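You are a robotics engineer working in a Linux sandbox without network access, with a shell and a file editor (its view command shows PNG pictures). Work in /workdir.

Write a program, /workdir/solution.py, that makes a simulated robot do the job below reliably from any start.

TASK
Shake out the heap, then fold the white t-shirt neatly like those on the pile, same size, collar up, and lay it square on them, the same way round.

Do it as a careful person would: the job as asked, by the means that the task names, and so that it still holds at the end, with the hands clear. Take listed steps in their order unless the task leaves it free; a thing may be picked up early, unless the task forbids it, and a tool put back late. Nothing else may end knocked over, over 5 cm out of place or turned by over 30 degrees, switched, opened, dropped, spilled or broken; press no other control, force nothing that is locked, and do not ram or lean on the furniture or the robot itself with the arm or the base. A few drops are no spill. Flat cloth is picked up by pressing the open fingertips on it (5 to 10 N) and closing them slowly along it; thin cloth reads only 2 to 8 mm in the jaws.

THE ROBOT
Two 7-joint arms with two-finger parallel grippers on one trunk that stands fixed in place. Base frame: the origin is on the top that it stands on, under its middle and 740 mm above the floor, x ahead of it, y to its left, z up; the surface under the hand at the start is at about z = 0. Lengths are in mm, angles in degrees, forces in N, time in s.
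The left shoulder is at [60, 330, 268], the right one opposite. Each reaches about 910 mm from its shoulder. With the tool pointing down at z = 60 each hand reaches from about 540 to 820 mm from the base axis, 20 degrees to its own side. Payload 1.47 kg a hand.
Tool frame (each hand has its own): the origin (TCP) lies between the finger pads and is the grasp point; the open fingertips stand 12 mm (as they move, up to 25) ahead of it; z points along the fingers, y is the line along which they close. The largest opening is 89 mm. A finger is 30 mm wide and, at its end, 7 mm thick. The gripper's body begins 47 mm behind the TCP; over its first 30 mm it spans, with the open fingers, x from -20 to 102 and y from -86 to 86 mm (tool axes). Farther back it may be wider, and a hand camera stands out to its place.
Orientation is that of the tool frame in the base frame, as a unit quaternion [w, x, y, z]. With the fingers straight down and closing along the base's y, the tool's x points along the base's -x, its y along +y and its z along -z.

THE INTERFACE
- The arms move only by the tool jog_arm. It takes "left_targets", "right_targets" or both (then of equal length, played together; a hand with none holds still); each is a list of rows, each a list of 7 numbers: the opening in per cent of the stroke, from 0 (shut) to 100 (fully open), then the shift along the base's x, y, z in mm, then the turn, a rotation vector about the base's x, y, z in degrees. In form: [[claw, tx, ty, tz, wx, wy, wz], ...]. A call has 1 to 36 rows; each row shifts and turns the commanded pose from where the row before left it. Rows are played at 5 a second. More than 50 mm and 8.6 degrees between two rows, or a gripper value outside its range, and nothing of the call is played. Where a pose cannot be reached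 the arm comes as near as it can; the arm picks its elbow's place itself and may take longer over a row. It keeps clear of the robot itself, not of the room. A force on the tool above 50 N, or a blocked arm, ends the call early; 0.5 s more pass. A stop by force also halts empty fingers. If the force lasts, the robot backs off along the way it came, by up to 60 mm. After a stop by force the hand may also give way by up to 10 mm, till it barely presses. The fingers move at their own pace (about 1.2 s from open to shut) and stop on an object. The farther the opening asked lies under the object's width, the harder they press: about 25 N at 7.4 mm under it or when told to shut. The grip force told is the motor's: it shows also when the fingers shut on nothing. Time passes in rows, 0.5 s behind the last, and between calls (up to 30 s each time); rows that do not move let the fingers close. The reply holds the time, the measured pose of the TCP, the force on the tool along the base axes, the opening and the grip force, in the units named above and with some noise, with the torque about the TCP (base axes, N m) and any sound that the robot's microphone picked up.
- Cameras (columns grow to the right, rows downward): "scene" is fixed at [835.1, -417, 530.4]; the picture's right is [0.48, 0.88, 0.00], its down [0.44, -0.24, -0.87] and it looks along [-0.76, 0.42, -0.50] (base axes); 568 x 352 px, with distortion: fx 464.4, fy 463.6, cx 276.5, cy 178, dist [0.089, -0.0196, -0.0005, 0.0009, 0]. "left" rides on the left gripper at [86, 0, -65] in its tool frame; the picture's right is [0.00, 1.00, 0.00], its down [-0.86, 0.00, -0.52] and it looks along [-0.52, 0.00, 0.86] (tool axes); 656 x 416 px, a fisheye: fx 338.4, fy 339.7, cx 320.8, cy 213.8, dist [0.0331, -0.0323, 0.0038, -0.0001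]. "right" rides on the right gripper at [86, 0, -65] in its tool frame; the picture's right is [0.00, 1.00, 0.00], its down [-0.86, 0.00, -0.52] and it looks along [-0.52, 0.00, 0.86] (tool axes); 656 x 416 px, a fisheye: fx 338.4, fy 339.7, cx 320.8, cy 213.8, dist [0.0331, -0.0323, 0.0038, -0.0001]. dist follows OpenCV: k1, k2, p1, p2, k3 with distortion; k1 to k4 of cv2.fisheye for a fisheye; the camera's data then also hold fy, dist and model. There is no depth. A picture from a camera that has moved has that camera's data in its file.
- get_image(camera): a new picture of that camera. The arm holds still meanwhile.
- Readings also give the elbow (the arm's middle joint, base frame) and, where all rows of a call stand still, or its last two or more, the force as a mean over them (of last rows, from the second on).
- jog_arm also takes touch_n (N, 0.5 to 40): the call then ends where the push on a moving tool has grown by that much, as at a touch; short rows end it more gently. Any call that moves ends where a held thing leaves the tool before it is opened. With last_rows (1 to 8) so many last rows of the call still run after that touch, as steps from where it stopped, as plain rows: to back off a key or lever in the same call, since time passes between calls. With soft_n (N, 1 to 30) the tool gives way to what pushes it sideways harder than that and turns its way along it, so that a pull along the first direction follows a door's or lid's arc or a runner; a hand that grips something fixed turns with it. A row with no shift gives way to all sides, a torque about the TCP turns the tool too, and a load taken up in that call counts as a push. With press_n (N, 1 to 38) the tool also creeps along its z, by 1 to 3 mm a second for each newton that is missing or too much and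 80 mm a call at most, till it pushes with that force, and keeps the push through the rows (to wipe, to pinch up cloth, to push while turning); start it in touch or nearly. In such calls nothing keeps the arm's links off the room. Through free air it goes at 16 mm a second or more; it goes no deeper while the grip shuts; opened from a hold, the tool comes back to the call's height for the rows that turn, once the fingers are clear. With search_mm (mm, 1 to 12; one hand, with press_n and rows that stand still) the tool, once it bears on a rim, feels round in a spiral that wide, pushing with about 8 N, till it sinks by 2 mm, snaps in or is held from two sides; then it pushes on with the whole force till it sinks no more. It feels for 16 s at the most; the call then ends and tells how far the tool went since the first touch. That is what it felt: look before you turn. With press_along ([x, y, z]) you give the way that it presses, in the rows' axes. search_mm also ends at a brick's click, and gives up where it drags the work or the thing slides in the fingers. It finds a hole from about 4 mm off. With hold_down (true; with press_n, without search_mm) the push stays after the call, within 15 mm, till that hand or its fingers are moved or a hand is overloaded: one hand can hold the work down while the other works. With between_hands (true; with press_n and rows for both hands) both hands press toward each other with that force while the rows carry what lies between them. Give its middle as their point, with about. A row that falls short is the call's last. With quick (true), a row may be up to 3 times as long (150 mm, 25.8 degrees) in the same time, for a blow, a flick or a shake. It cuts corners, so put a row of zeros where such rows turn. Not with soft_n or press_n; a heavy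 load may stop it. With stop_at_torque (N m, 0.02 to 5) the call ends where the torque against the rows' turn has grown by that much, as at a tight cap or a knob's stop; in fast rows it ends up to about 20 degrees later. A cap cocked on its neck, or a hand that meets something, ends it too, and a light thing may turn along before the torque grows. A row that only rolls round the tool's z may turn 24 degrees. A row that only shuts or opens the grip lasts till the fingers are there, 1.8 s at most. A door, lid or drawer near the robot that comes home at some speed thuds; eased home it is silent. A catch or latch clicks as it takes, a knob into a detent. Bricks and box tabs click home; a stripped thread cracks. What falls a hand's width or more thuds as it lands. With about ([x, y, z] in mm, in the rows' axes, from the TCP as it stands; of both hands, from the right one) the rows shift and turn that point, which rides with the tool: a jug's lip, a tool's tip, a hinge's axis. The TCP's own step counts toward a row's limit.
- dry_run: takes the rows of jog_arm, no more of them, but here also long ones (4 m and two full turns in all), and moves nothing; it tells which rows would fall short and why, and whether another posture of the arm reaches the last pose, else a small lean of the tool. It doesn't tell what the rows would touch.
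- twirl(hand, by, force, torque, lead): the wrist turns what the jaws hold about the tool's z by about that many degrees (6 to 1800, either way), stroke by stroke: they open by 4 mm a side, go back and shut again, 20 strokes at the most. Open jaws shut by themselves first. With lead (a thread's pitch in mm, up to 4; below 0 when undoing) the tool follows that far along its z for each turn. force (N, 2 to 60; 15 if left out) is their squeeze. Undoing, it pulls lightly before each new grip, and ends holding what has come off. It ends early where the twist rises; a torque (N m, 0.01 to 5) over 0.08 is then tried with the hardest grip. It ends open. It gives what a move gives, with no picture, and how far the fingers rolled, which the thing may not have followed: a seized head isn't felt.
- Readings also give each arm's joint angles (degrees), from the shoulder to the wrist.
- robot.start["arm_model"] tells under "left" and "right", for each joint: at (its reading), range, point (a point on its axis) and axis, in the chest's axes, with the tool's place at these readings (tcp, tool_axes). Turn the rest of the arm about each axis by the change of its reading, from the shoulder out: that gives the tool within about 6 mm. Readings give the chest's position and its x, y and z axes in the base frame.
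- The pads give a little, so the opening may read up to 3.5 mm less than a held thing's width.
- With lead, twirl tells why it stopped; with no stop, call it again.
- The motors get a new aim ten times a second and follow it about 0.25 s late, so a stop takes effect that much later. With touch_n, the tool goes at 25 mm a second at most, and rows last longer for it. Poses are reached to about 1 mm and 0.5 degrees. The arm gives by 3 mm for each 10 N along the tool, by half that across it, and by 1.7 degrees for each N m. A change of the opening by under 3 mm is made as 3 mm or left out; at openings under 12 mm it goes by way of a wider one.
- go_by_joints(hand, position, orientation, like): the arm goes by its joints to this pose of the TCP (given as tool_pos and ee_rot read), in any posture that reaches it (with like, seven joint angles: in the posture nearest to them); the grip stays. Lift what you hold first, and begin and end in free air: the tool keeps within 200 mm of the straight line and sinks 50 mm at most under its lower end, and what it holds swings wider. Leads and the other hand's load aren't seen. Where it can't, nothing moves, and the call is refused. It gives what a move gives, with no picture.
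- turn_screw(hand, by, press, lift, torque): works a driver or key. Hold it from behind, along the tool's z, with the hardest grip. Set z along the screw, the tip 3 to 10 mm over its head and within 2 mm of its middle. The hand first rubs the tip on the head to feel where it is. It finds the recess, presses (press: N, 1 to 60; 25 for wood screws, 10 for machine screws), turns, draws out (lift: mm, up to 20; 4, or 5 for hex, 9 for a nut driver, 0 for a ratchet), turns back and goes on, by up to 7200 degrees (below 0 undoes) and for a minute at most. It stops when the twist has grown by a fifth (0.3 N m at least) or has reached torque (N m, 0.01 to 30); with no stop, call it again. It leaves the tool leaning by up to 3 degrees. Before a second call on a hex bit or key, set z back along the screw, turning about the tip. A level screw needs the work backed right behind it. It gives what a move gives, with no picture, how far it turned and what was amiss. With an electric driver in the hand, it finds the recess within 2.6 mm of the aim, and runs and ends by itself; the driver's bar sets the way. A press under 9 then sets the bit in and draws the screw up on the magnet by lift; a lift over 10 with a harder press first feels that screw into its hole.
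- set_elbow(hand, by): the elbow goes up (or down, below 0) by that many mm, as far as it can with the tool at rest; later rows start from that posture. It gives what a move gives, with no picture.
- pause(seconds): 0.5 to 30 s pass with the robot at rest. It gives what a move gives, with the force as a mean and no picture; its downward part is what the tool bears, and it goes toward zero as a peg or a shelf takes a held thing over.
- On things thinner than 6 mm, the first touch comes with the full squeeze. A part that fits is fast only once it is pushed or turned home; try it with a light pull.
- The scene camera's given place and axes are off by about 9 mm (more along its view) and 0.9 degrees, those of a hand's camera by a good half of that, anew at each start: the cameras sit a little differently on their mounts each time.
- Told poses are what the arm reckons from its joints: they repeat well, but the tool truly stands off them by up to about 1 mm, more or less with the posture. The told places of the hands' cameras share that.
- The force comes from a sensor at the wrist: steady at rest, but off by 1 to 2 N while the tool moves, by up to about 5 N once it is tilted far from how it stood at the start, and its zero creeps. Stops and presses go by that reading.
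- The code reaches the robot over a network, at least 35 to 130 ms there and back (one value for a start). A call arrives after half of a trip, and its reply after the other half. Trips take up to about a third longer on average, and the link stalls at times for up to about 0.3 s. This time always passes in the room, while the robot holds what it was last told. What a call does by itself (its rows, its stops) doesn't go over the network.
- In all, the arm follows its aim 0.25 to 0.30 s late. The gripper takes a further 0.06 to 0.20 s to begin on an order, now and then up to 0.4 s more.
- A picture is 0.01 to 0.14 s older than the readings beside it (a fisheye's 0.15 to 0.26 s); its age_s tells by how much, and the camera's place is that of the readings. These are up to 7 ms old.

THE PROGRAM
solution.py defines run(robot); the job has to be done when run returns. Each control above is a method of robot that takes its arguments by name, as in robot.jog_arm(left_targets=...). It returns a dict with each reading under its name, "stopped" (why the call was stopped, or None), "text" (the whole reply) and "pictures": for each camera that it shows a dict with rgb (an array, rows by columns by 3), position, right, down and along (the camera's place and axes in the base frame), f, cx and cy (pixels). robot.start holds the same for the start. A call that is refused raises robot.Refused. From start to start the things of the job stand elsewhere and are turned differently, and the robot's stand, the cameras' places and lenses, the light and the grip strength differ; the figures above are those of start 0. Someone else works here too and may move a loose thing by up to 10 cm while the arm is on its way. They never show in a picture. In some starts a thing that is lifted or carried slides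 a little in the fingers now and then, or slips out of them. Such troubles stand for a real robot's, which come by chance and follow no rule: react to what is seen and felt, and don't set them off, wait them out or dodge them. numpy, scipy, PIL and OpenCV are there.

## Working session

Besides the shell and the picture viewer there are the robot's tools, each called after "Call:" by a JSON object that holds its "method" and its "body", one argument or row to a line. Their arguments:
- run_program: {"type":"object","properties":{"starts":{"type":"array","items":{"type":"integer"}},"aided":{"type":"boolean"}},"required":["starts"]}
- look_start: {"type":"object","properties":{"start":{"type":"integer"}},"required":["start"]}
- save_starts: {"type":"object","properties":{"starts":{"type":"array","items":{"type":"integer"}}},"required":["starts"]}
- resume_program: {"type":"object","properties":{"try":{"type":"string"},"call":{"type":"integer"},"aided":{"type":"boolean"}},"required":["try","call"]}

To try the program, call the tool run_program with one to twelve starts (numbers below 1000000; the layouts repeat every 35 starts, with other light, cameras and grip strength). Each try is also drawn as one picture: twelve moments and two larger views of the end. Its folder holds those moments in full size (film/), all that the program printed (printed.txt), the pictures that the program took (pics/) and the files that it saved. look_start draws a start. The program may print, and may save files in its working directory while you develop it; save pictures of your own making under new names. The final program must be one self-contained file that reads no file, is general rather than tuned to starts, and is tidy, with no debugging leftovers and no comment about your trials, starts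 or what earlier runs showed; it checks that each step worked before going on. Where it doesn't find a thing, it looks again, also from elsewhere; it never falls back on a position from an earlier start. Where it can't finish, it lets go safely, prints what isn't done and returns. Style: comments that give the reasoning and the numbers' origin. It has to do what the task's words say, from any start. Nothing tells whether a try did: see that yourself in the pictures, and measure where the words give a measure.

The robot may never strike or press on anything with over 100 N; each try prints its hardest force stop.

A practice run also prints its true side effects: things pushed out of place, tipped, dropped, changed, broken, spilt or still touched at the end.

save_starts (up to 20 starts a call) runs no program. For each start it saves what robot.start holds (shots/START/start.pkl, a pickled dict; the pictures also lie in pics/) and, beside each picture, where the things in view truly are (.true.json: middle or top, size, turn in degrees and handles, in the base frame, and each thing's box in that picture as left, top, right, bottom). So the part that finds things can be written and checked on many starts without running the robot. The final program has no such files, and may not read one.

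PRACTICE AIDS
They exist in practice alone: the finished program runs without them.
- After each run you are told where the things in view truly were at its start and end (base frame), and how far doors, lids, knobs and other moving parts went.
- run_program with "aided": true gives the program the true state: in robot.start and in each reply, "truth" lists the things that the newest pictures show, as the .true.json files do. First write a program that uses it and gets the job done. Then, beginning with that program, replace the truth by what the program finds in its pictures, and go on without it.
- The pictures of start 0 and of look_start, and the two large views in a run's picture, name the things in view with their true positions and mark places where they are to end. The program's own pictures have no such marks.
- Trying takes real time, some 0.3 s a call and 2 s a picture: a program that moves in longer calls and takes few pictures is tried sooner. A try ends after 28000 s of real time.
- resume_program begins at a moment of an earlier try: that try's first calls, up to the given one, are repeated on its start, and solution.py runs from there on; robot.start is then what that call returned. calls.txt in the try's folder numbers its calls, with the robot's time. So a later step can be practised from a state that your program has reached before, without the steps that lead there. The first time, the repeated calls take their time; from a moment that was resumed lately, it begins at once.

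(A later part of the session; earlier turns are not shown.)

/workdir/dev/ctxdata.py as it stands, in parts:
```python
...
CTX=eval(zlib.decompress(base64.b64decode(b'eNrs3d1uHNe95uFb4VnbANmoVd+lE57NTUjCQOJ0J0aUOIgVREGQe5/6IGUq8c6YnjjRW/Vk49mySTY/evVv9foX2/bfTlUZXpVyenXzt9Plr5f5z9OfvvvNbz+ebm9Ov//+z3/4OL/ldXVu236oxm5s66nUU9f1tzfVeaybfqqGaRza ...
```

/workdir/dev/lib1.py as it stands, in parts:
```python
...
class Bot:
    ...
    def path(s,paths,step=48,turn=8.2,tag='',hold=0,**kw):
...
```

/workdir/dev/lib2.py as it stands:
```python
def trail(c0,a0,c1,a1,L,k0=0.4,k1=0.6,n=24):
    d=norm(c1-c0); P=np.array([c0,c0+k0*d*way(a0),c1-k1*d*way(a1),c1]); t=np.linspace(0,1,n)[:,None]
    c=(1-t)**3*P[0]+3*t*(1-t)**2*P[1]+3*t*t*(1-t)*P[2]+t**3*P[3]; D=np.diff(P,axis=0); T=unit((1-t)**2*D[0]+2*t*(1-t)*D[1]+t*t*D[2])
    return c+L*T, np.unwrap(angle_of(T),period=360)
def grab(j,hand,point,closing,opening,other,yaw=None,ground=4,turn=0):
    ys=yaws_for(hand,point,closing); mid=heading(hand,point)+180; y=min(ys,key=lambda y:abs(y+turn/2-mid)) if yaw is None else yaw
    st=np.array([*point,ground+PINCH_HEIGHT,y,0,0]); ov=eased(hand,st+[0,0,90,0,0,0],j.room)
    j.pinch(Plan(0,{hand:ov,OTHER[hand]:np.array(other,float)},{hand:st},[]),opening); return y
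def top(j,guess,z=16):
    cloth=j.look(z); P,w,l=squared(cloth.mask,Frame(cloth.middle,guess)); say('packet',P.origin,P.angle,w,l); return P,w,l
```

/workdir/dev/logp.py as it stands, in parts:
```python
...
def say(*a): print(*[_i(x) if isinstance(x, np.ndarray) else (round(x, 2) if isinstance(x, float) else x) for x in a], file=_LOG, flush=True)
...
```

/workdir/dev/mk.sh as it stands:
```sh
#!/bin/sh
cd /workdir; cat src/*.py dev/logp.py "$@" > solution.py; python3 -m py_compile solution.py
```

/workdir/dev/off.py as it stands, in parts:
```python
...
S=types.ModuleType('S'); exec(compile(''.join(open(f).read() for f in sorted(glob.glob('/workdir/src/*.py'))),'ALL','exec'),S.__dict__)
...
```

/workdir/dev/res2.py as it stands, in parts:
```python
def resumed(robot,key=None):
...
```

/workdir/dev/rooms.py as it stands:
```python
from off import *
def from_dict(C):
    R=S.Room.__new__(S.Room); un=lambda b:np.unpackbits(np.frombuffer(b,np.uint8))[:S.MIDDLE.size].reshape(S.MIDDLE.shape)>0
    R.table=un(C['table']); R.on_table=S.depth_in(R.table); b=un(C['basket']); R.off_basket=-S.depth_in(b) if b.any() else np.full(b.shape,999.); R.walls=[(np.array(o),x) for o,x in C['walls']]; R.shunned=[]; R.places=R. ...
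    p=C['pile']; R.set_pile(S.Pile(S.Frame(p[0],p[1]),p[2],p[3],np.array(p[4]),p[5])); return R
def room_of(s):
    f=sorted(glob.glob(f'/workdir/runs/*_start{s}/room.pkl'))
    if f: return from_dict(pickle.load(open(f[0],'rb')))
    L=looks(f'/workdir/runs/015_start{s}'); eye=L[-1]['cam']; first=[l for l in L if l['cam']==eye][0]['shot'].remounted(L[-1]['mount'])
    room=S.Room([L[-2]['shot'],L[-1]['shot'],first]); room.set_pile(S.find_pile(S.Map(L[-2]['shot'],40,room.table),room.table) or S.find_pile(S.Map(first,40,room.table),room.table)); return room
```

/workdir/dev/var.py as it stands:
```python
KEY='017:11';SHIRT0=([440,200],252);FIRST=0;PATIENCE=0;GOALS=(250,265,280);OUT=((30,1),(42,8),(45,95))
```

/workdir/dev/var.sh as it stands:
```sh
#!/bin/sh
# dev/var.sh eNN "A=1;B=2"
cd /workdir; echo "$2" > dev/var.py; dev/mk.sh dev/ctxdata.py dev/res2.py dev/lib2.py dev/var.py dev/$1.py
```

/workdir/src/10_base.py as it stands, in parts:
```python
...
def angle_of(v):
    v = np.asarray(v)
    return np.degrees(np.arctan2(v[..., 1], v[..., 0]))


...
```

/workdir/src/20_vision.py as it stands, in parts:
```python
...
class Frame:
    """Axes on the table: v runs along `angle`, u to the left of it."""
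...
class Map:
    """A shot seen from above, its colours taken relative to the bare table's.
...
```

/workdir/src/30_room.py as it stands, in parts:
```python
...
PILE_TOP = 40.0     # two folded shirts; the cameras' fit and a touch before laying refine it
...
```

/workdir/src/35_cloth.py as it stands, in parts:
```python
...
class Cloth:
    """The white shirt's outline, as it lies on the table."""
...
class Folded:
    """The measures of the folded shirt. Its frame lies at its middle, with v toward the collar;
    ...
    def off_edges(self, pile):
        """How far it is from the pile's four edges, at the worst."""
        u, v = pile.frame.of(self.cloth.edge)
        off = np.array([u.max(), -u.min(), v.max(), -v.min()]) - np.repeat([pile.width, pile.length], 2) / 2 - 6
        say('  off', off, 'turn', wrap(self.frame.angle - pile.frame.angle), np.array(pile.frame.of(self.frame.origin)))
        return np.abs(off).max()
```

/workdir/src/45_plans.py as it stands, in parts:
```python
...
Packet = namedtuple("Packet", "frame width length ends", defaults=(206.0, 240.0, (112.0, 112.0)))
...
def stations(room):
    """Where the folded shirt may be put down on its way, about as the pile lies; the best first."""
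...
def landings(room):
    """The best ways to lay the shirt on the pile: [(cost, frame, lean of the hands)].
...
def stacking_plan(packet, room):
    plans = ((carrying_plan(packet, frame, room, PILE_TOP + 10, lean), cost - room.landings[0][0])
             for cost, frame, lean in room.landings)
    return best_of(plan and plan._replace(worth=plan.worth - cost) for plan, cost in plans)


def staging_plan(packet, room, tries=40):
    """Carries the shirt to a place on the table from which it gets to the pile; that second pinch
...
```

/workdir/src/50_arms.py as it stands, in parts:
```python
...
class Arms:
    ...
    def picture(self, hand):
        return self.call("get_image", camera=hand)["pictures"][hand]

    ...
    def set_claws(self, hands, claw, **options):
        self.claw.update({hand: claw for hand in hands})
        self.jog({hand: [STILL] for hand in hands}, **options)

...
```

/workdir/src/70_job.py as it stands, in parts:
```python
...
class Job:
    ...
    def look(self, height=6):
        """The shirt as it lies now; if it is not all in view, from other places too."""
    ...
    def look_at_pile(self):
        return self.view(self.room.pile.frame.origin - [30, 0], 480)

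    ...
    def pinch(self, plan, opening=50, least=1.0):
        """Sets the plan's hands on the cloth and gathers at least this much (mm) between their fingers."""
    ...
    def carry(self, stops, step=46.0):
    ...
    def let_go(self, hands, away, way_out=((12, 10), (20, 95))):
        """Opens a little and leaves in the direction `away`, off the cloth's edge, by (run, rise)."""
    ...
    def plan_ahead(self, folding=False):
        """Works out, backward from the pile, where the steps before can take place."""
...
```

```bash
cd /workdir; cat dev/e37.py dev/e39.py dev/res2.py; cat dev/logp.py 2>/dev/null; cat dev/t5.py; cat dev/off.py; cat dev/fake.py
```

```text
@guarded
def run(robot):
    j,key=resumed(robot,KEY); shirt=Frame(*SHIRT0)
    steps=((j.fold_first_side, 6), (j.fold_second_side, 8), (j.fold_hem, 10), (j.roll_over, 16), (j.stack, 16))
    for step,height in steps[FIRST:]:
        shirt=j.persist(step,shirt,height)
    print(j.square_up()); j.arms.picture('scene')
@guarded
def run(robot):
    j,key=resumed(robot,'017:11'); j.let_go(HANDS,251,((12, 6), (25, 8), (28, 95)))
    j.persist(j.stack,None,16)
    print(j.square_up()); j.arms.picture('scene')
def resumed(robot,key=None):
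    W=[t for t in robot.start['truth'] if 'white' in t['name']][0]
    if not key: d,key=min((norm(np.subtract(c,W['centre']))+norm(np.subtract(k,W['neck'])),a) for a in CTX if a!='model' for n,c,k in CTX[a]['states'])
    C=CTX[key]; say('ctx',key)
    robot.start.setdefault('arm_model',CTX['model']); j=Job(robot); j.eye=C['eye']; j.mount[j.eye]=np.array(C['mount']); R=Room.__new__(Room)
    un=lambda b:np.unpackbits(np.frombuffer(b,np.uint8))[:MIDDLE.size].reshape(MIDDLE.shape)>0
    R.shunned=[]; R.places=R.stations=R.landings=None; R.table=un(C['table']); R.on_table=depth_in(R.table); R.off_basket=-depth_in(un(C['basket'])); R.walls=[(np.array(o),x) for o,x in C['walls']]
    p=C['pile']; R.set_pile(Pile(Frame(p[0],p[1]),p[2],p[3],np.array(p[4]),p[5])); j.room=j.arms.room=R
    for h in HANDS: j.arms.claw[h]=round(robot.start[h+'_width']/0.888) if robot.start[h+'_width']>15 else 0
    return j,key
def guarded(f):
    def run(robot):
        try: f(robot)
        except Exception as e:
            import traceback; say(traceback.format_exc()); print('CRASH',repr(e))
    return run


# ---- development only: log of calls with truth
import time as _time, pickle as _pickle
_T0 = _time.time(); _LOG = open('log.txt', 'w'); TRUTH = {}; _N = [0]; _SAVED = []
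def _i(v): return str([round(float(x)) for x in np.ravel(v)]).replace(' ', '')
def say(*a): print(*[_i(x) if isinstance(x, np.ndarray) else (round(x, 2) if isinstance(x, float) else x) for x in a], file=_LOG, flush=True)
def _truth(r):
    for t in r.get('truth', []): TRUTH[t['name'].split()[-2] if 'shirt' in t['name'] else t['name']] = t
_call = Arms.call
def _logged(self, control, **k):
    import inspect
    if not _N[0]: _truth(self.robot.start)
    who = [f.function for f in inspect.stack()[1:7] if f.function not in ('jog', 'move', 'call', 'set_claws', 'picture', 'run', '<module>')][:2]
    try: r = _call(self, control, **k)
    except Exception as e:
        say('REFUSED', control, who, str(e)[:300]); raise
    _N[0] += 1; _truth(r); R = self.reading
    if control == 'get_image':
        W = TRUTH.get('white')
        say(f"{_N[0]} t={R['time']:.0f} pic {k['camera']}", *(['own', _i(W['own_corners'][0]), _i(W['own_corners'][1]), _i(W['own_corners'][2]), _i(W['own_corners'][3]), 'neck', _i(W['neck']), 'top', W['top_z']] if W and 'own_corners' in W else []))
        _SAVED.append(dict(n=_N[0], cam=k['camera'], truth=dict(TRUTH), poses=self.poses()))
        _pickle.dump(_SAVED, open('looks.pkl', 'wb'))
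    else:
        say(f"{_N[0]} [{_time.time()-_T0:.0f}] t={R['time']:.0f} {'<'.join(who)}", *[f"{h[0].upper()}{_i(self.pose(h))} w{R[h+'_width']} F{_i(R[h+'_contact_force'])} e{norm(elbow_up(h,self.pose(h)[None])[0][0]-R[h+'_elbow']):.0f}" for h in HANDS], r['stopped'] or '', *[l[:80] for l in r['text'].split('\n') if 'out of reach' in l])
    return r
Arms.call = _logged

_shot = Job.shot
def _shot2(self, hand):
    s = _shot(self, hand); _SAVED[-1]['mount'] = self.mount[hand].copy(); _pickle.dump(_SAVED, open('looks.pkl', 'wb')); return s
Job.shot = _shot2

_survey = Job.survey
def _survey2(self):
    _survey(self); R = self.room; P = R.pile; G = TRUTH.get('grey')
    _pickle.dump(dict(eye=self.eye, mount=self.mount[self.eye].tolist(), table=np.packbits(R.table).tobytes(), basket=np.packbits(R.off_basket < 0).tobytes(), walls=[(o.tolist(), float(d)) for o, d in R.walls],
        pile=(P.frame.origin.tolist(), P.frame.angle, float(P.width), float(P.length), P.ink.tolist(), float(P.light))), open('room.pkl', 'wb'))
    say('surveyed', P.frame.origin, P.frame.angle, float(P.width), float(P.length), *(['err', P.frame.origin - G['centre'][:2], float(wrap(P.frame.angle - G['yaw'] - 90))] if G else []), 'walls', [(round(float(angle_of(o))), round(d)) for o, d in R.walls])
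Job.survey = _survey2
# whole job offline with an idealised shirt: tests the planners
import sys,time,traceback; sys.path.insert(0,'dev')
from fake import *
from rooms import room_of
verbose='-v' in sys.argv
if not verbose: S.say=lambda *a:0
class FC(S.Cloth):
    def __init__(s,poly,room,ink):
        s.room=room; s.mask=S.painted(poly); s.points,s.edge=S.GRID[s.mask],S.outline(s.mask); s.middle=s.points.mean(0); s.depth=S.depth_in(s.mask); s.ink=np.zeros((300*ink,2)); s.whole=True
        s.view=types.SimpleNamespace(height=6,shot=types.SimpleNamespace(place=np.array([380,0,720.])))
def sym(h): h=np.array(h,float); return np.vstack([h,h[::-1]*[-1,1]])
def trial(s,seed):
    rng=np.random.default_rng(seed); r=Fake((glob.glob(f'runs/015_start{s}')+glob.glob(f'runs/03[67]_start{s}'))[0]); j=S.Job(r); j.room=j.arms.room=r.room=ROOM; pass
    j.eye=min(S.HANDS,key=lambda h:S.norm(ROOM.pile.frame.origin-S.SHOULDER[h][:2])); st={}; log=[]; ROOM.shunned=[]
    c=np.array(r.L[0]['truth']['white']['centre'][:2]); a=np.arange(0,360,40)+rng.uniform(0,40); st['poly']=c+S.way(a)*rng.uniform(70,115,len(a))[:,None]; st['k']=0; st['face']=rng.random()<.5
    j.note_pile=lambda *a:0; j.square_up=lambda:(j.look_at_pile(),[])[1]; j.shot=lambda h:0
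    def look(height=6): j.view([300,0]); return FC(st['poly'],ROOM,st['face'] and st['k']>=3 or st.get('f',0)>2)
    j.look=look; lay=j.lay; to=j.handle
    def lay2(plan,F,opening=50):
        lay(plan,F); hang=plan.stops[2]['left' if 'left' in plan.start else 'right'][2]-60; G=S.Frame(F.origin+rng.normal(0,6,2),F.angle+180+rng.normal(0,2)); m=rng.choice([-1,1])
        if len(plan.start)==1: P=np.array([[0,-10],[60,120],[70,400],[0,520],[-80,350],[-60,100]]); st['k']=1; log.append('D')
        elif hang==370 and st['k']==1: P=np.array([[270,-5],[m*90+30,300],[m*90-30,300],[-270,-5]]); st['k']=2; log.append('X')
        elif hang==370: P=sym([[240,0],[230,40],[176,70],[170,340]]); st['k']=3; log.append('S'); st['body']=F.angle
        else:
            pair=[S.Spot(plan.start[h][:2],0) for h in S.HANDS]; side=np.sign(F.of(plan.stops[-1]['left'][:2])[0]); st['face']^=bool(side!=S.same_face_side(pair,st['body'])); st['body']=G.angle
            P=S.SHIRT if hang>400 else sym([[176,0],[176,260],[150,330]]); log.append(f"{'H' if hang>400 else 'h'}{F.angle:.0f}"); st['G']=G; st['f']=0
        st['poly']=G.at(*P.T); return F
    PK=sym([[103,-120],[103,112],[55,122],[40,120]]); N=lambda F,d=8,a=3:S.Frame(F.origin+rng.normal(0,d,2),F.angle+rng.normal(0,a))
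    def to2(plan,opening,*a):
        to(plan,opening,*a); st['f']+=1; k=st['f']; log.append(('fffRCCCCCC'[k-1])+'%d'%plan.worth); P=S.SHIRT.copy(); P[:,0]=np.clip(P[:,0],-100 if k>1 else -300,100)
        st['poly']=st['G'].at(*P.T); st['ink']=None
        if k>2:
            end,prev=(np.mean([p[:2] for p in plan.stops[i].values()],0) for i in (-1,-2)); d=S.angle_of(end-prev)
            F=N(S.Frame(st['G'].at(0,365),st['G'].angle) if k==3 else S.Frame(end-95*S.way(d),d+180) if k==4 else S.Frame(end-85*S.way(d),d))
            st['poly']=F.at(*PK.T); st['ink']=F.at(0,-55) if k>3 else None
    def look2(height=6):
        c=look(height); c.ink=np.zeros((0,2)) if st.get('f',0) else c.ink
        if st.get('ink') is not None: c.ink=np.tile(st['ink'],(300,1))
        return c
    j.look=look2; j.arms.force=lambda h:np.array([0,0,7.])
    j.lay=lay2; j.handle=to2; t=time.time()
    try: j.attempt(); log.append('OK')
    except (S.Trouble,S.GiveUp) as e: log.append(repr(e)+'@'+'<'.join([f.name for f in traceback.extract_tb(e.__traceback__)][::-1][:5]))
    print(s,seed,' '.join(log),f'| sim {r.t:.0f} cpu {time.time()-t:.0f} seats {r.seats} trips {r.trips} worst {r.worst:.0f}',flush=True)
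PL={}
for a in sys.argv[1:]:
    if a=='-v': continue
    s,*seeds=map(int,a.split(':')); ROOM=room_of(s)
    for seed in seeds or (0,1): trial(s,seed)
import sys,glob,pickle,json,numpy as np,cv2,types,os
sys.path.insert(0,'/workdir/dev')
from cam import load; from sheet import sheet
S=types.ModuleType('S'); exec(compile(''.join(open(f).read() for f in sorted(glob.glob('/workdir/src/*.py'))),'ALL','exec'),S.__dict__)
def looks(run,mount=None):
    L=pickle.load(open(run+'/looks.pkl','rb'))
    fs=[f for f in sorted(glob.glob(run+'/pics/*.png')) if not os.path.basename(f).startswith('000')]
    assert len(fs)>=len(L),(len(fs),len(L))
    fs=fs[-len(L):] if len(fs)>len(L) else fs
    for l,f in zip(L,fs):
        l['file']=f
        if l['cam']!='scene':
            m=l.get('mount',np.zeros(6)) if mount is None else mount[l['cam']]
            l['shot']=S.Shot(load(f),l['poses'],l['cam'],m)
    return L
def crop(im,box):
    x0,x1,y0,y1=box; g=S.GRID[0,0]
    return im[int((x0-g[0])/2):int((x1-g[0])/2),int((y0-g[1])/2):int((y1-g[1])/2)]
def colour(shot,z=0,dim=True):
    c,seen=shot.from_above(z); im=(np.exp(c)-4).clip(0,255).astype(np.uint8)[:,:,::-1].copy()
    if dim: im[~seen]//=3
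    return im
def px(p): return np.round((np.asarray(p)-S.GRID[0,0])[...,::-1]/2).astype(np.int32)
def poly(im,P,c,closed=True): cv2.polylines(im,[px(P)],closed,c,1)
def dot(im,p,c,r=3): cv2.circle(im,px(p[:2]).tolist(),r,c,-1)
def cont(im,m,c): cv2.drawContours(im,cv2.findContours(m.astype(np.uint8),cv2.RETR_LIST,cv2.CHAIN_APPROX_NONE)[0],-1,c,1)
NAMES='u1 u2 elb f1 f2 f3 wr fl g190 g140 b+ b- cam fin+ fin-'.split()
def why(tracks,room,post=None):
    out=[]; B={}
    for h in S.HANDS:
        P=tracks[h]; e,w,sp=post[h] if post else S.elbow_up(h,P); b=S.arm_balls(h,P,e,w); B[h]=b; fl,z=b[...,:2],b[...,2]
        if len(P)<2: continue
        G={'mast':S.norm(fl)-S.MAST_RADIUS,'room':room.gap(fl,z),'pile':room.over_pile(fl,z)}
        c=np.hypot(S.norm(fl-S.SHOULDER[h][:2]),np.maximum(z-268,0))-68; c[:,:7]=np.inf; G['own']=c
        G['other']=np.hypot(S.norm(fl-S.SHOULDER[S.OTHER[h]][:2]),np.maximum(z-380,0))-np.interp(z,[100,220],[68,108])
        zz=z.copy(); zz[:,-2:]=999; G['table']=zz
        for n,g in G.items():
            g=g-S.BALL_RADII; i,k=np.unravel_index(g.argmin(),g.shape); out.append((g.min(),f'{h[0]}:{n}:{NAMES[k]}@{i}/{len(P)}'))
        i=sp.argmin(); out.append((sp[i]+10,f'{h[0]}:limit@{i}/{len(P)}{P[i].round().astype(int).tolist()}'))
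    g=S.norm(B['left'][:,:,None]-B['right'][:,None])-S.BALLS_APART; i,a,b=np.unravel_index(g.argmin(),g.shape); out.append((g.min(),f'pair:{NAMES[a]}-{NAMES[b]}@{i}/{len(g)}'))
    return [f'{g:.0f} {n}' for g,n in sorted(out) if g<=5]
# offline stand-in for the robot: exact joints, pictures rendered from a painted table with a polygon shirt
from off import *
MODEL=pickle.load(open('/workdir/runs/014_start10/elb.pkl','rb'))[0]
import inspect
def who(): return '<'.join([f.function for f in inspect.stack()[2:12] if f.function not in ('jog','move','call','jog_arm','lay2','to2','trial','<module>')][:3])
class Fake:
    class Refused(Exception): pass
    def __init__(s,run):
        s.L=looks(run); s.t=0; s.r={'arm_model':MODEL}; s.ch={h:S.Chain(h,MODEL[h]) for h in S.HANDS}; s.room=None; s.worst=99; s.n=0; s.seats=0; s.trips=0
        s.arms=S.Arms.__new__(S.Arms); s.arms.reading=s.r
        for h in S.HANDS: s.go_by_joints(h,S.VIEW[h][:3],np.roll(S.rotation(S.VIEW[h]).as_quat(),1),[27,-30,0,80,0,100,27])
        s.start=dict(s.r)
    def rep(s): s.n+=1; return dict(s.r,stopped=None,text='',time=s.t)
    def go_by_joints(s,hand,position,orientation,like):
        q0=s.r.get(hand+'_joint angles'); same=q0 is not None and np.linalg.norm(np.subtract(position,s.r[hand+'_tool_pos']))<2
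        s.r[hand+'_tool_pos']=position; s.r[hand+'_ee_rot']=orientation; s.r[hand+'_contact_force']=[0,0,0]; s.r[hand+'_width']=6.5; q=np.array(like,float)
        for k in range(5): q=s.ch[hand].toward(q,s.arms.pose(hand))
        if s.room:
            tr,po=s.ch[hand].sweep(q0,q); o=S.OTHER[hand]; T={hand:tr,o:s.arms.pose(o)[None]}; P={hand:po,o:s.ch[o].follow(s.r[o+'_joint angles'],T[o])}; g=S.clearance(T,s.room,P).min()
            if g<min(s.worst,-8): print('   tightJ',who(),round(g),why(T,s.room,P)[:1],q0.round(),q.round())
            s.worst=min(s.worst,g); s.t+=0.8+np.abs(q-q0).max()/50; s.seats+=same; s.trips+=not same
        s.r[hand+'_joint angles']=q; return s.rep()
    def get_image(s,camera):
        l=[l for l in s.L if l['cam']==camera][0]; return dict(s.rep(),pictures={camera:l['shot'].picture})
    def jog_arm(s,**k):
        n=max(len(v) for m,v in k.items() if m.endswith('targets'))
        for i in range(n):
            for h in S.HANDS:
                if h+'_targets' not in k: continue
                row=k[h+'_targets'][i]; q=3 if k.get('quick') else 1
                assert np.linalg.norm(row[1:4])<=50*q and np.linalg.norm(row[4:])<=8.6*q,row
                s.r[h+'_tool_pos']=np.add(s.r[h+'_tool_pos'],row[1:4]); s.r[h+'_ee_rot']=np.roll((S.Rotation.from_rotvec(row[4:],degrees=True)*S.Rotation.from_quat(np.roll(s.r[h+'_ee_rot'],-1))).as_quat(),1)
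                if k.get('press_n'): s.r[h+'_tool_pos'][2]=29
                s.r[h+'_joint angles']=s.ch[h].toward(s.r[h+'_joint angles'],s.arms.pose(h))
            if s.room:
                T={h:np.array([s.arms.pose(h)]*2) for h in S.HANDS}; po={h:s.ch[h].follow(s.r[h+'_joint angles'],T[h]) for h in S.HANDS}; g=S.clearance(T,s.room,po).min()
                if g<min(s.worst,-8): print('   tight',who(),f'{i}/{n}',round(g),'plan',round(S.clearance(T,s.room).min()),why(T,s.room,po)[:1],[T[h][0].round().astype(int).tolist() for h in S.HANDS],[s.r[h+'_joint angles'].round().astype(int).tolist() for h in S.HANDS])
                s.worst=min(s.worst,g)
        s.t+=0.5+0.2*n
        return s.rep()
S.say=lambda *a:print(*a)
```

```bash
cd /workdir; export OMP_NUM_THREADS=1 OPENBLAS_NUM_THREADS=1; ls runs | tail -20; cat runs/058_start11/log.txt | cut -c1-220 | tail -30; tail -8 runs/058_start11/calls.txt | cut -c1-160; python3 - <<'E'
import sys; sys.path.insert(0,'dev')
exec(open('dev/ctxdata.py').read())
print(CTX.keys())
from rooms import *
for key,P in (('017:11',S.Packet(S.Frame([336,-101],66),210,224,(104,104))),):
    room=from_dict(CTX[key]); room.stations=S.stations(room); room.landings=S.landings(room)
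    print(room.pile.frame.origin,room.pile.frame.angle,[(round(c),l) for c,f,l in room.landings])
    p=S.stacking_plan(P,room); print(p and p.worth)
    if p:
        for s in p.stops: print({h:np.round(v).astype(int).tolist() for h,v in s.items()})
    q=S.staging_plan(P,room); print(q and q.worth)
E
```

```text
050_start11
051_start11
052_start11
053_start11
054_start11
055_start11
056_start0
056_start13
056_start17
056_start2
056_start22
056_start23
056_start27
056_start33
056_start34
056_start4
056_start6
056_start9
057_start33
058_start11
14 [691] t=293 hold_eye<view L[380,330,519,180,5,0] w30.9 F[0,0,0] e1 R[300,0,630,180,28,5] w88.8 F[0,0,0] e1 
15 t=293 pic right own [243,-252,11] [328,-308,3] [395,-148,9] [323,-161,10] neck [306,-239,2] top 42.0
  folded [317,-150] 249.05 209.0 233.0 ends [120,126] out 20.09 fill 0.88 ink 0  widths [215,213,211,210,207,209,208,189,191]
  pinch -6.28 ('r', [435, -84, 48, 159, -17, -4]) ('l', [273, -22, 48, 159, -4, -9])
16 [696] t=296 go_by_joints<travel L[274,-22,136,159,-3,-9] w30.9 F[-1,0,0] e2 R[300,0,630,180,28,5] w88.8 F[0,0,0] e1 
17 [698] t=298 go_by_joints<travel L[274,-23,136,159,-3,-9] w30.9 F[-1,0,0] e2 R[435,-84,135,159,-17,-4] w88.8 F[0,0,0] e2 
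18 [699] t=300 pinch<handle L[274,-23,136,159,-3,-9] w44.7 F[-1,0,0] e2 R[435,-84,136,159,-17,-4] w44.4 F[0,0,0] e2 
19 [701] t=301 pinch<handle L[273,-23,48,159,-4,-9] w44.7 F[-1,0,0] e1 R[436,-84,48,159,-17,-4] w44.7 F[1,0,0] e3 
20 [710] t=303 pinch<handle L[274,-23,29,159,-4,-9] w44.7 F[-1,0,2] e1 R[436,-83,31,159,-16,-4] w45.3 F[0,0,6] e2 
21 [722] t=305 pinch<handle L[274,-23,28,159,-4,-9] w45.3 F[-1,1,6] e2 R[436,-83,31,159,-16,-4] w45.6 F[0,0,8] e2 
22 [735] t=306 pinch<handle L[275,-25,31,159,-4,-10] w8.1 F[-1,0,10] e2 R[438,-85,34,159,-16,-4] w8.1 F[0,-1,8] e3 
23 [773] t=312 carry<handle L[222,-151,38,159,5,15] w7.2 F[1,1,3] e41 R[383,-215,37,159,-8,19] w7.2 F[0,1,3] e2 
24 [782] t=314 let_go<handle L[222,-150,37,159,5,15] w31.2 F[0,0,0] e41 R[382,-215,36,159,-8,19] w31.2 F[0,0,0] e3 
25 [788] t=315 let_go<handle L[212,-176,133,159,9,3] w31.2 F[0,1,0] e29 R[371,-242,132,159,-8,19] w31.2 F[0,0,0] e14 
26 [790] t=318 go_by_joints<travel L[212,-176,132,159,9,3] w31.2 F[0,1,0] e29 R[300,0,630,180,29,5] w31.2 F[0,0,0] e1 
27 [791] t=320 go_by_joints<travel L[380,330,520,180,5,0] w31.2 F[0,0,0] e1 R[300,0,630,180,29,5] w31.2 F[0,0,0] e1 
28 [792] t=322 hold_eye<view L[380,330,519,180,5,0] w31.2 F[0,0,0] e1 R[300,0,630,180,29,5] w88.5 F[0,0,0] e1 
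29 t=322 pic right own [343,10,7] [439,-28,3] [398,-138,9] [353,-75,13] neck [391,-10,22] top 46.0
  folded [336,-101] 65.64 210.0 224.0 ends [106,110] out 6.15 fill 0.92 ink 337 [1,-34] widths [209,210,208,208,211,209,215,211,180]
Traceback (most recent call last):
  File "solution.py", line 2014, in run
    try: f(robot)
         ~^^^^^^^
  File "solution.py", line 2036, in run
    hands=j.pinch(plan,66,5.3); n=len(plan.stops)
  File "solution.py", line 1593, in pinch
    hands = list(plan.start)
                 ^^^^^^^^^^
AttributeError: 'NoneType' object has no attribute 'start'

149 306.4 s jog_arm
150 312.4 s jog_arm
151 313.8 s jog_arm
152 315.3 s jog_arm
153 318.0 s go_by_joints
154 320.3 s go_by_joints
155 321.9 s jog_arm
156 321.9 s get_image
dict_keys(['017:11', '017:10', '017:2', '017:4', '017:5', 'model', '056:33', '056:27', '056:0', '056:17', '056:9', '056:13', '056:34', '056:2'])
[ 408.18737038 -419.60155742] 184.26020539109373 [(0, 0), (6, 0), (12, 0)]
-6.852950923424046
{'left': [444, -76, 266, 146, -18, -2], 'right': [283, -4, 266, 166, 11, -15]}
{'left': [519, -175, 266, 205, -8, -17], 'right': [375, -276, 266, 225, 7, -1]}
{'left': [523, -323, 266, 264, 17, -25], 'right': [536, -498, 266, 284, 8, 17]}
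{'left': [451, -328, 218, 264, 14, -20], 'right': [464, -504, 218, 284, 8, 17]}
{'left': [390, -333, 168, 264, 11, -15], 'right': [403, -508, 168, 284, 8, 17]}
{'left': [357, -335, 135, 264, 1, -16], 'right': [370, -511, 135, 284, -2, 16]}
{'left': [337, -337, 103, 264, -14, -17], 'right': [350, -512, 103, 284, -17, 15]}
{'left': [335, -337, 83, 264, -19, -17], 'right': [348, -512, 83, 284, -17, 11]}
-22.725168951896936
```

```bash
cd /workdir; cat > dev/e42.py <<'E'
@guarded
def run(robot):
    j,key=resumed(robot,KEY)
    folded=Folded(j.look(16)); j.plan_ahead()
    plan=stacking_plan(folded,j.room); say('plan',float(plan.worth))
    hands=j.pinch(plan,66,5.3); n=len(plan.stops)
    j.carry(plan.stops[:3],38); j.arms.picture('scene')
    j.carry(plan.stops[3:5],38); j.arms.picture('scene')
    for s in plan.stops[5:]: j.carry([s],38); j.arms.picture('scene')
    j.arms.set_claws(hands,35); j.arms.picture('scene')
    j.let_go(hands,angle_of(sum(plan.stops[4][h]-plan.stops[3][h] for h in hands)),OUT); j.arms.picture('scene')
    shot=j.look_at_pile(); f=Folded(Cloth(Map(shot, PILE_TOP + 14, j.room.table), j.room, True)); f.off_edges(j.room.pile); j.arms.picture('scene')
E
dev/var.sh e42 "KEY='017:11';PATIENCE=0;OUT=((30,1),(42,8),(45,95))"
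```

```text
(no output)
```

Call:
{"method": "resume_program", "body": {
  "try": "058_start11",
  "call": 156,
  "aided": true
}}

```text
start 11: the program ran to its end; ended at 363 s after 29 calls; force stops 0; side effects: none; picture: runs/059_start11/film.png
truly, at the start (base frame, mm): white t-shirt middle [386.0, -70.0, 36.0], its own corners (two of the hem, then the upper outer ends) [[399.0, -139.0, 2.0], [369.0, -94.0, 2.0], [384.0, 38.0, 1.0], [463.0, -97.0, 11.0]], the middle of its top edge [393.0, -32.0, 40.0], 16% lying open; folded grey t-shirt middle [406.0, -427.0, 31.0], turned 95.0 degrees; folded black t-shirt middle [404.0, -422.0, 10.0], turned 92.0 degrees
truly, at the end (base frame, mm): white t-shirt middle [404.0, -421.0, 55.0], its own corners (two of the hem, then the upper outer ends) [[294.0, -470.0, 46.0], [276.0, -365.0, 37.0], [415.0, -350.0, 51.0], [406.0, -424.0, 53.0]], the middle of its top edge [292.0, -419.0, 62.0], 27% lying open; folded grey t-shirt middle [406.0, -427.0, 31.0], turned 95.0 degrees
```

```bash
cd /workdir; cut -c1-200 runs/059_start11/log.txt | grep -v go_by; python3 dev/zoom.py 059 2>&1 | tail -2; cat dev/zoom.py; cat dev/pics.py
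```

```text
ctx 017:11
1 t=322 pic right own [343,10,7] [439,-28,3] [398,-138,9] [353,-75,13] neck [391,-10,22] top 46.0
  folded [336,-101] 65.66 210.0 224.0 ends [106,110] out 6.27 fill 0.92 ink 329 [1,-34] widths [210,210,208,209,211,209,214,211,180]
plan -7.95
  pinch -7.95 ('l', [453, -53, 48, 146, -18, -2]) ('r', [293, 15, 48, 166, 11, -15])
4 [259] t=329 pinch L[453,-53,136,146,-18,-2] w58.5 F[0,0,0] e1 R[293,15,136,166,11,-15] w58.5 F[0,0,0] e1 
5 [270] t=331 pinch L[453,-53,48,146,-18,-2] w58.5 F[0,0,0] e2 R[293,15,48,166,11,-15] w58.5 F[0,0,0] e2 
6 [285] t=333 pinch<_run_code L[454,-53,31,146,-18,-2] w58.8 F[-2,3,6] e2 R[294,17,31,166,11,-15] w59.1 F[0,1,5] e1 
7 [315] t=335 pinch L[453,-57,33,145,-18,-2] w9.3 F[-2,0,9] e3 R[294,15,34,166,11,-15] w8.7 F[0,-2,8] e1 
8 [363] t=339 carry L[518,-168,265,206,-8,-17] w8.1 F[-1,0,0] e5 R[376,-277,267,225,6,-1] w6.9 F[0,0,0] e165 
10 [413] t=344 carry L[521,-320,266,265,17,-25] w7.5 F[-1,0,-1] e27 R[537,-500,267,284,8,16] w6.3 F[0,0,0] e11 
11 t=344 pic scene own [511,-458,250] [503,-344,235] [535,-343,145] [523,-415,162] neck [515,-400,272] top 285.0
12 [445] t=346 carry L[386,-334,169,264,11,-15] w7.5 F[-1,0,0] e40 R[403,-508,170,284,8,16] w6.3 F[0,0,0] e30 
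13 t=346 pic scene own [377,-466,153] [366,-357,137] [438,-347,59] [434,-425,64] neck [376,-414,169] top 184.0
14 [463] t=347 carry L[350,-336,135,264,1,-16] w7.2 F[0,0,0] e30 R[368,-511,135,285,-1,16] w6.3 F[0,0,0] e16 
15 t=347 pic scene own [342,-469,122] [330,-359,106] [429,-350,52] [422,-424,55] neck [346,-416,140] top 155.0
16 [482] t=349 carry L[331,-337,102,264,-14,-18] w7.2 F[0,0,0] e14 R[349,-512,103,284,-17,14] w6.3 F[0,0,0] e13 
17 t=349 pic scene own [324,-470,94] [309,-360,77] [419,-351,51] [412,-423,54] neck [335,-416,110] top 127.0
18 [496] t=350 carry L[328,-336,84,264,-19,-18] w7.2 F[-1,0,1] e9 R[346,-512,84,284,-17,11] w6.3 F[0,0,4] e14 
19 t=350 pic scene own [321,-470,75] [307,-359,61] [418,-350,51] [410,-424,54] neck [336,-414,93] top 109.0
20 [513] t=351 _run_code L[329,-336,84,264,-19,-18] w31.2 F[-1,0,0] e9 R[345,-512,83,284,-17,11] w31.2 F[0,0,1] e14 
21 t=351 pic scene own [310,-470,67] [298,-362,67] [419,-351,51] [412,-424,54] neck [318,-414,82] top 92.0
22 [524] t=352 let_go L[329,-336,84,264,-19,-18] w31.2 F[-1,0,0] e9 R[345,-512,83,284,-17,11] w31.2 F[0,0,1] e14 
23 [538] t=354 let_go L[283,-340,178,264,-19,-18] w31.2 F[0,0,0] e8 R[300,-516,178,284,-16,11] w31.2 F[0,0,0] e30 
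24 t=354 pic scene own [294,-470,46] [276,-365,37] [415,-350,51] [406,-424,53] neck [292,-419,62] top 78.0
27 [555] t=362 hold_eye<view L[380,330,520,180,5,0] w31.2 F[0,0,0] e0 R[378,-419,480,180,25,0] w88.8 F[0,0,0] e0 
28 t=362 pic right own [294,-470,46] [276,-365,37] [415,-350,51] [406,-424,53] neck [292,-419,62] top 78.0
  folded [401,-420] -177.71 213.0 217.0 ends [108,114] out 11.91 fill 0.91 ink 386 [-2,-24] widths [213,215,212,213,213,211,208,209,195]
  off [3,1,9,-14] turn -1.97 [0,7]
29 t=362 pic scene own [294,-470,46] [276,-365,37] [415,-350,51] [406,-424,53] neck [292,-419,62] top 78.0
# top views of all eye pictures of a run, in the shirt's frame, with ticks.  zoom.py NNN [z]
import sys; sys.path.insert(0,'/workdir/dev')
from off import *; from fin import local,marks
ims=[]
for a in sys.argv[1:]:
  k,*ns=a.split('@'); k,*st=k.split(':')
  for run in sorted(glob.glob(f'/workdir/runs/{k}_start{st[0] if st else "*"}')):
    for l in looks(run):
        if l['cam']=='scene' or ns and str(l['n']) not in ns[0].split(','): continue
        W=l['truth']['white']; c=np.array(W['centre'],float); on=c[2]>40; ang=S.angle_of(np.array(W['neck'][:2])-c[:2]); F=S.Frame(c[:2],ang)
        if on: G=l['truth']['grey']; F=S.Frame(G['centre'][:2],G['yaw']+90)
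        im,to=local(l['shot'],F,54 if on else 14,170,1.15)
        cv2.polylines(im,[to(F.at(np.array([-1,1,1,-1])*107.5,np.array([-1,-1,1,1])*122))],True,(0,0,255),1); marks(im,to,l); cv2.putText(im,f"{run[14:].replace('_start',':')}@{l['n']} top {W['top_z']:.0f}",(2,14),0,.5,(0,255,255),1); ims.append(im)
sheet(ims,min(len(ims),4),'/workdir/out/a.png')
import sys; sys.path.insert(0,'/workdir/dev')
from off import *
from fin import local,marks
# all pictures of a run, each cropped about the shirt's true centre
run=sorted(glob.glob('/workdir/runs/*'))[-1] if len(sys.argv)<2 or sys.argv[1]=='-' else glob.glob(f'/workdir/runs/{sys.argv[1]}*')[0]
L=looks(run); cams=sys.argv[2].split(',') if len(sys.argv)>2 else ['left','right','scene']; ims=[]; N=int(sys.argv[3]) if len(sys.argv)>3 else 240
for l in L:
    if l['cam'] not in cams: continue
    p=load(l['file']); c=np.array(l['truth']['white']['centre'],float); q=np.array([p['right'],p['down'],p['along']])@(c-p['position']); r=np.hypot(*q[:2]); t=np.arctan2(r,q[2])
    at=np.array([p['cx'],p['cy']])+p['f']*q[:2]/r*(np.tan(t) if l['cam']=='scene' else t); half=p['f']*200/np.linalg.norm(q)
    im=cv2.imread(l['file']); k=N/2/half*(1 if l['cam']=='scene' else -1); im=cv2.warpAffine(im,np.array([[k,0,N/2-k*at[0]],[0,k,N/2-k*at[1]]]),(N,N),flags=cv2.INTER_CUBIC).astype(float)
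    im=np.clip(im*min(1.8,230/np.percentile(im,99)),0,255).astype(np.uint8).copy(); cv2.putText(im,str(l['n'])+l['cam'][0],(2,14),0,.5,(0,255,255),1); ims.append(im)
sheet(ims,min(len(ims),1600//N),'/workdir/out/a.png')
W=L[-1]['truth']; print({k:(v['centre'],v.get('yaw'),v.get('top_z')) for k,v in W.items()})
```

```bash
cd /workdir; cp out/a.png out/b.png; python3 dev/pics.py - scene 400
```

```text
{'white': ([404.0, -421.0, 55.0], None, 78.0), 'black': ([404.0, -422.0, 10.0], 92.0, None), 'grey': ([406.0, -427.0, 31.0], 95.0, None), 'washing basket': ([26.0, -602.0, 45.0], 2.0, None)}
```

View /workdir/out/b.png

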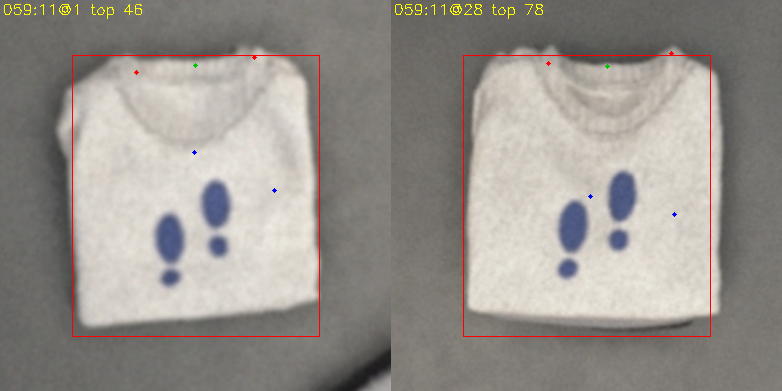

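View /workdir/out/a.png

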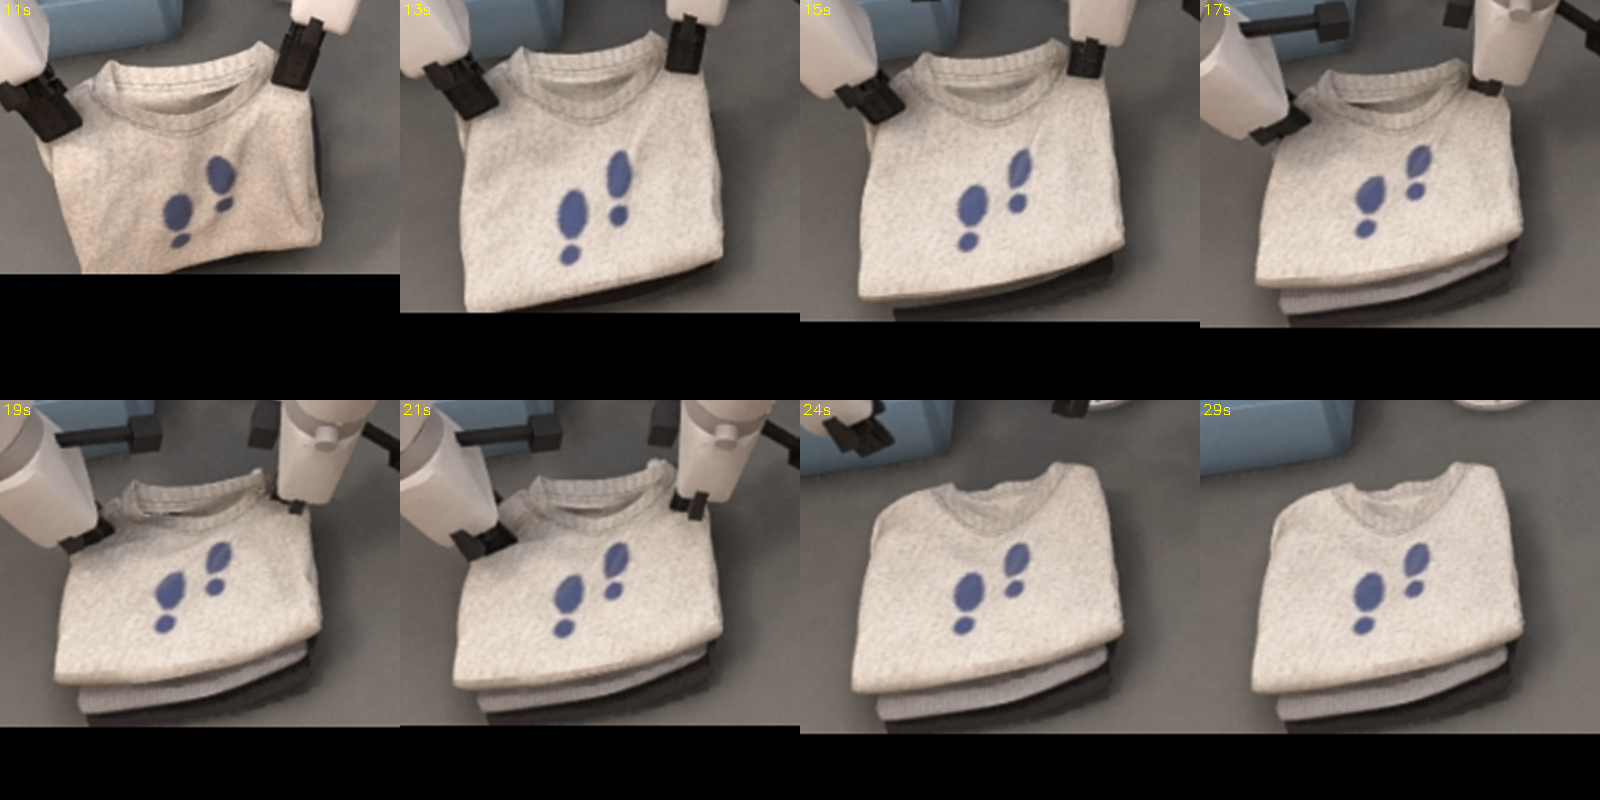

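```bash
cd /workdir; for s in 0 23; do echo == $s; grep -n -i "blocked\|surveyed" runs/056_start$s/log.txt | cut -c1-330; n=$(grep -n -i "blocked" runs/056_start$s/log.txt | head -1 | cut -d: -f1); sed -n "$((n-16)),$((n+12))p" runs/056_start$s/log.txt | cut -c1-250; done
```

```text
== 0
19:surveyed [447,-502] 185.75 200.0 223.0 err [-1,4] -1.25 walls [(180, 119), (180, 130)]
343:274 [2842] t=590 carry<lay L[235,4,83,177,2,-1] w4.8 F[0,-2,-1] e7 R[303,-374,82,213,4,-2] w3.0 F[0,2,0] e219 stopped in row 3 (right hand): the arm was blocked (upper arm on something outside); the commanded pose is now the measured one
354:<run_path>.Trouble: a move ended early (stopped in row 3 (right hand): the arm was blocked (upper arm on something outside); the commanded pose is now the measured one)
state 0.66 ['draw', 'draw', 'draw', 'spread', 'spread', 'spread', 'draw', 'draw', 'spread', 'spread', 'spread', 'draw', 'draw', 'spread']
  tips 398.32
lay to [208,-196] 190.0
  pinch 4.44 ('l', [147, 54, 42, 222, 0, 0]) ('r', [452, -159, 42, 257, 0, 0])
263 [2705] t=566 go_by_joints<travel L[148,53,130,222,0,0] w30.7 F[0,0,0] e2 R[300,0,630,180,28,5] w88.8 F[0,0,0] e1 
264 [2707] t=569 go_by_joints<travel L[147,54,130,222,0,0] w30.7 F[0,0,0] e2 R[452,-159,129,257,0,0] w88.8 F[0,0,0] e0 
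265 [2709] t=571 pinch<lay L[147,54,130,222,0,0] w44.8 F[0,0,0] e2 R[452,-159,130,257,0,0] w44.4 F[0,0,0] e0 
266 [2713] t=572 pinch<lay L[147,54,42,222,0,0] w44.8 F[0,0,0] e2 R[453,-160,42,257,0,0] w44.4 F[0,0,0] e22 
267 [2725] t=574 pinch<lay L[148,52,29,222,0,0] w45.1 F[0,0,5] e1 R[453,-159,25,257,0,0] w45.1 F[-2,0,7] e25 
268 [2745] t=576 pinch<lay L[149,51,30,222,0,0] w5.2 F[2,-1,8] e2 R[453,-157,27,258,0,0] w3.0 F[-2,1,6] e25 
269 [2775] t=580 carry<lay L[589,63,427,177,11,-5] w4.8 F[0,-1,0] e31 R[653,-308,426,212,12,0] w3.0 F[0,2,0] e27 
270 [2781] t=581 carry<stretch L[587,70,427,177,11,-5] w4.8 F[1,-3,-1] e29 R[655,-314,426,212,12,0] w3.0 F[0,3,0] e28 
  span 386.25
271 [2795] t=583 shake<lay L[587,70,426,177,11,-5] w4.8 F[1,-3,0] e29 R[655,-313,427,212,12,0] w3.0 F[0,4,0] e32 
272 [2815] t=586 carry<lay L[279,12,132,177,2,-1] w4.8 F[1,-2,0] e17 R[345,-370,132,212,3,-1] w3.0 F[0,3,0] e90 
273 [2826] t=588 go_by_joints<reset_elbows L[279,13,132,177,2,-1] w4.8 F[1,-3,0] e17 R[345,-369,131,212,3,-1] w3.0 F[0,3,1] e2 
274 [2842] t=590 carry<lay L[235,4,83,177,2,-1] w4.8 F[0,-2,-1] e7 R[303,-374,82,213,4,-2] w3.0 F[0,2,0] e219 stopped in row 3 (right hand): the arm was blocked (upper arm on something outside); the commanded pose is now the measured one
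TROUBLE n)
    ~~~~~~~~~~^^^^^^
  File "solution.py", line 1620, in carry
    self.arms.move(stops, step)
    ~~~~~~~~~~~~~~^^^^^^^^^^^^^
  File "solution.py", line 1392, in move
    self.jog(steps)
    ~~~~~~~~^^^^^^^
  File "solution.py", line 1362, in jog
    raise Trouble(f"a move ended early ({reply['stopped'] or 'out of reach'})")
<run_path>.Trouble: a move ended early (stopped in row 3 (right hand): the arm was blocked (upper arm on something outside); the commanded pose is now the measured one)

== 23
19:surveyed [489,-555] 174.23 203.0 226.0 err [1,-2] -0.77 walls [(-180, 122), (180, 132)]
111:88 [1153] t=192 carry<lay L[171,15,35,146,0,0] w3.6 F[0,-1,2] e3 R[244,-409,35,206,0,0] w3.6 F[1,2,3] e70 stopped in row 15 (right hand): the arm was blocked (forearm on something outside); the commanded pose is now the measured one
122:<run_path>.Trouble: a move ended early (stopped in row 15 (right hand): the arm was blocked (forearm on something outside); the commanded pose is now the measured one)
125:90 [1181] t=195 rise<set_down L[171,16,37,146,0,0] w43.9 F[0,0,0] e5 R[242,-411,36,206,-1,0] w44.5 F[0,1,1] e58 stopped in row 1 (right hand): the arm was blocked (forearm on something outside); the commanded pose is now the measured one
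77 [980] t=165 hold_eye<view L[380,330,520,180,5,0] w31.2 F[0,-1,0] e0 R[300,0,630,180,29,5] w88.8 F[1,1,0] e1 
78 t=165 pic right own [308,88,2] [172,75,2] [352,-205,1] [445,-207,12] neck [287,-360,9] top 45.0
state 0.63 ['draw', 'draw', 'draw', 'spread']
  tips 441.03
lay to [208,-196] 190.0
  pinch 11.5 ('l', [376, 52, 42, 124, 0, 0]) ('r', [289, -356, 42, 185, 0, 0])
79 [988] t=170 go_by_joints<travel L[376,52,130,124,0,0] w31.2 F[0,0,0] e0 R[300,0,629,180,29,5] w88.8 F[1,1,0] e1 
80 [993] t=173 go_by_joints<travel L[376,52,130,124,0,0] w31.2 F[0,0,-1] e1 R[289,-356,129,185,-12,1] w88.8 F[0,1,0] e2 
81 [995] t=174 pinch<lay L[376,52,130,124,0,0] w44.5 F[0,0,0] e1 R[289,-356,129,185,-12,1] w44.5 F[0,1,0] e2 
82 [1000] t=176 pinch<lay L[376,53,42,124,0,0] w44.5 F[0,0,0] e5 R[288,-356,42,185,0,0] w44.5 F[0,1,0] e0 
83 [1018] t=178 pinch<lay L[376,51,27,124,0,0] w44.9 F[-1,0,7] e7 R[290,-356,30,185,0,0] w44.9 F[-1,1,6] e2 
84 [1044] t=180 pinch<lay L[378,50,29,124,0,0] w3.6 F[-2,-1,7] e6 R[290,-356,30,185,0,0] w4.0 F[0,1,6] e1 
85 [1072] t=184 carry<lay L[584,85,426,146,5,-3] w3.6 F[0,-1,-1] e1 R[656,-329,428,207,12,0] w3.6 F[0,1,0] e2 
86 [1079] t=185 carry<stretch L[582,93,425,146,5,-3] w3.6 F[0,-2,-1] e1 R[658,-336,427,207,12,0] w3.6 F[0,2,0] e1 
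  span 429.85
87 [1103] t=187 shake<lay L[583,92,424,146,5,-3] w3.6 F[0,-2,-1] e1 R[658,-336,426,207,12,0] w3.6 F[0,2,-1] e2 
88 [1153] t=192 carry<lay L[171,15,35,146,0,0] w3.6 F[0,-1,2] e3 R[244,-409,35,206,0,0] w3.6 F[1,2,3] e70 stopped in row 15 (right hand): the arm was blocked (forearm on something outside); the commanded pose is now the measured one
TROUBLE wn)
    ~~~~~~~~~~^^^^^^
  File "solution.py", line 1620, in carry
    self.arms.move(stops, step)
    ~~~~~~~~~~~~~~^^^^^^^^^^^^^
  File "solution.py", line 1392, in move
    self.jog(steps)
    ~~~~~~~~^^^^^^^
  File "solution.py", line 1362, in jog
    raise Trouble(f"a move ended early ({reply['stopped'] or 'out of reach'})")
<run_path>.Trouble: a move ended early (stopped in row 15 (right hand): the arm was blocked (forearm on something outside); the commanded pose is now the measured one)
```

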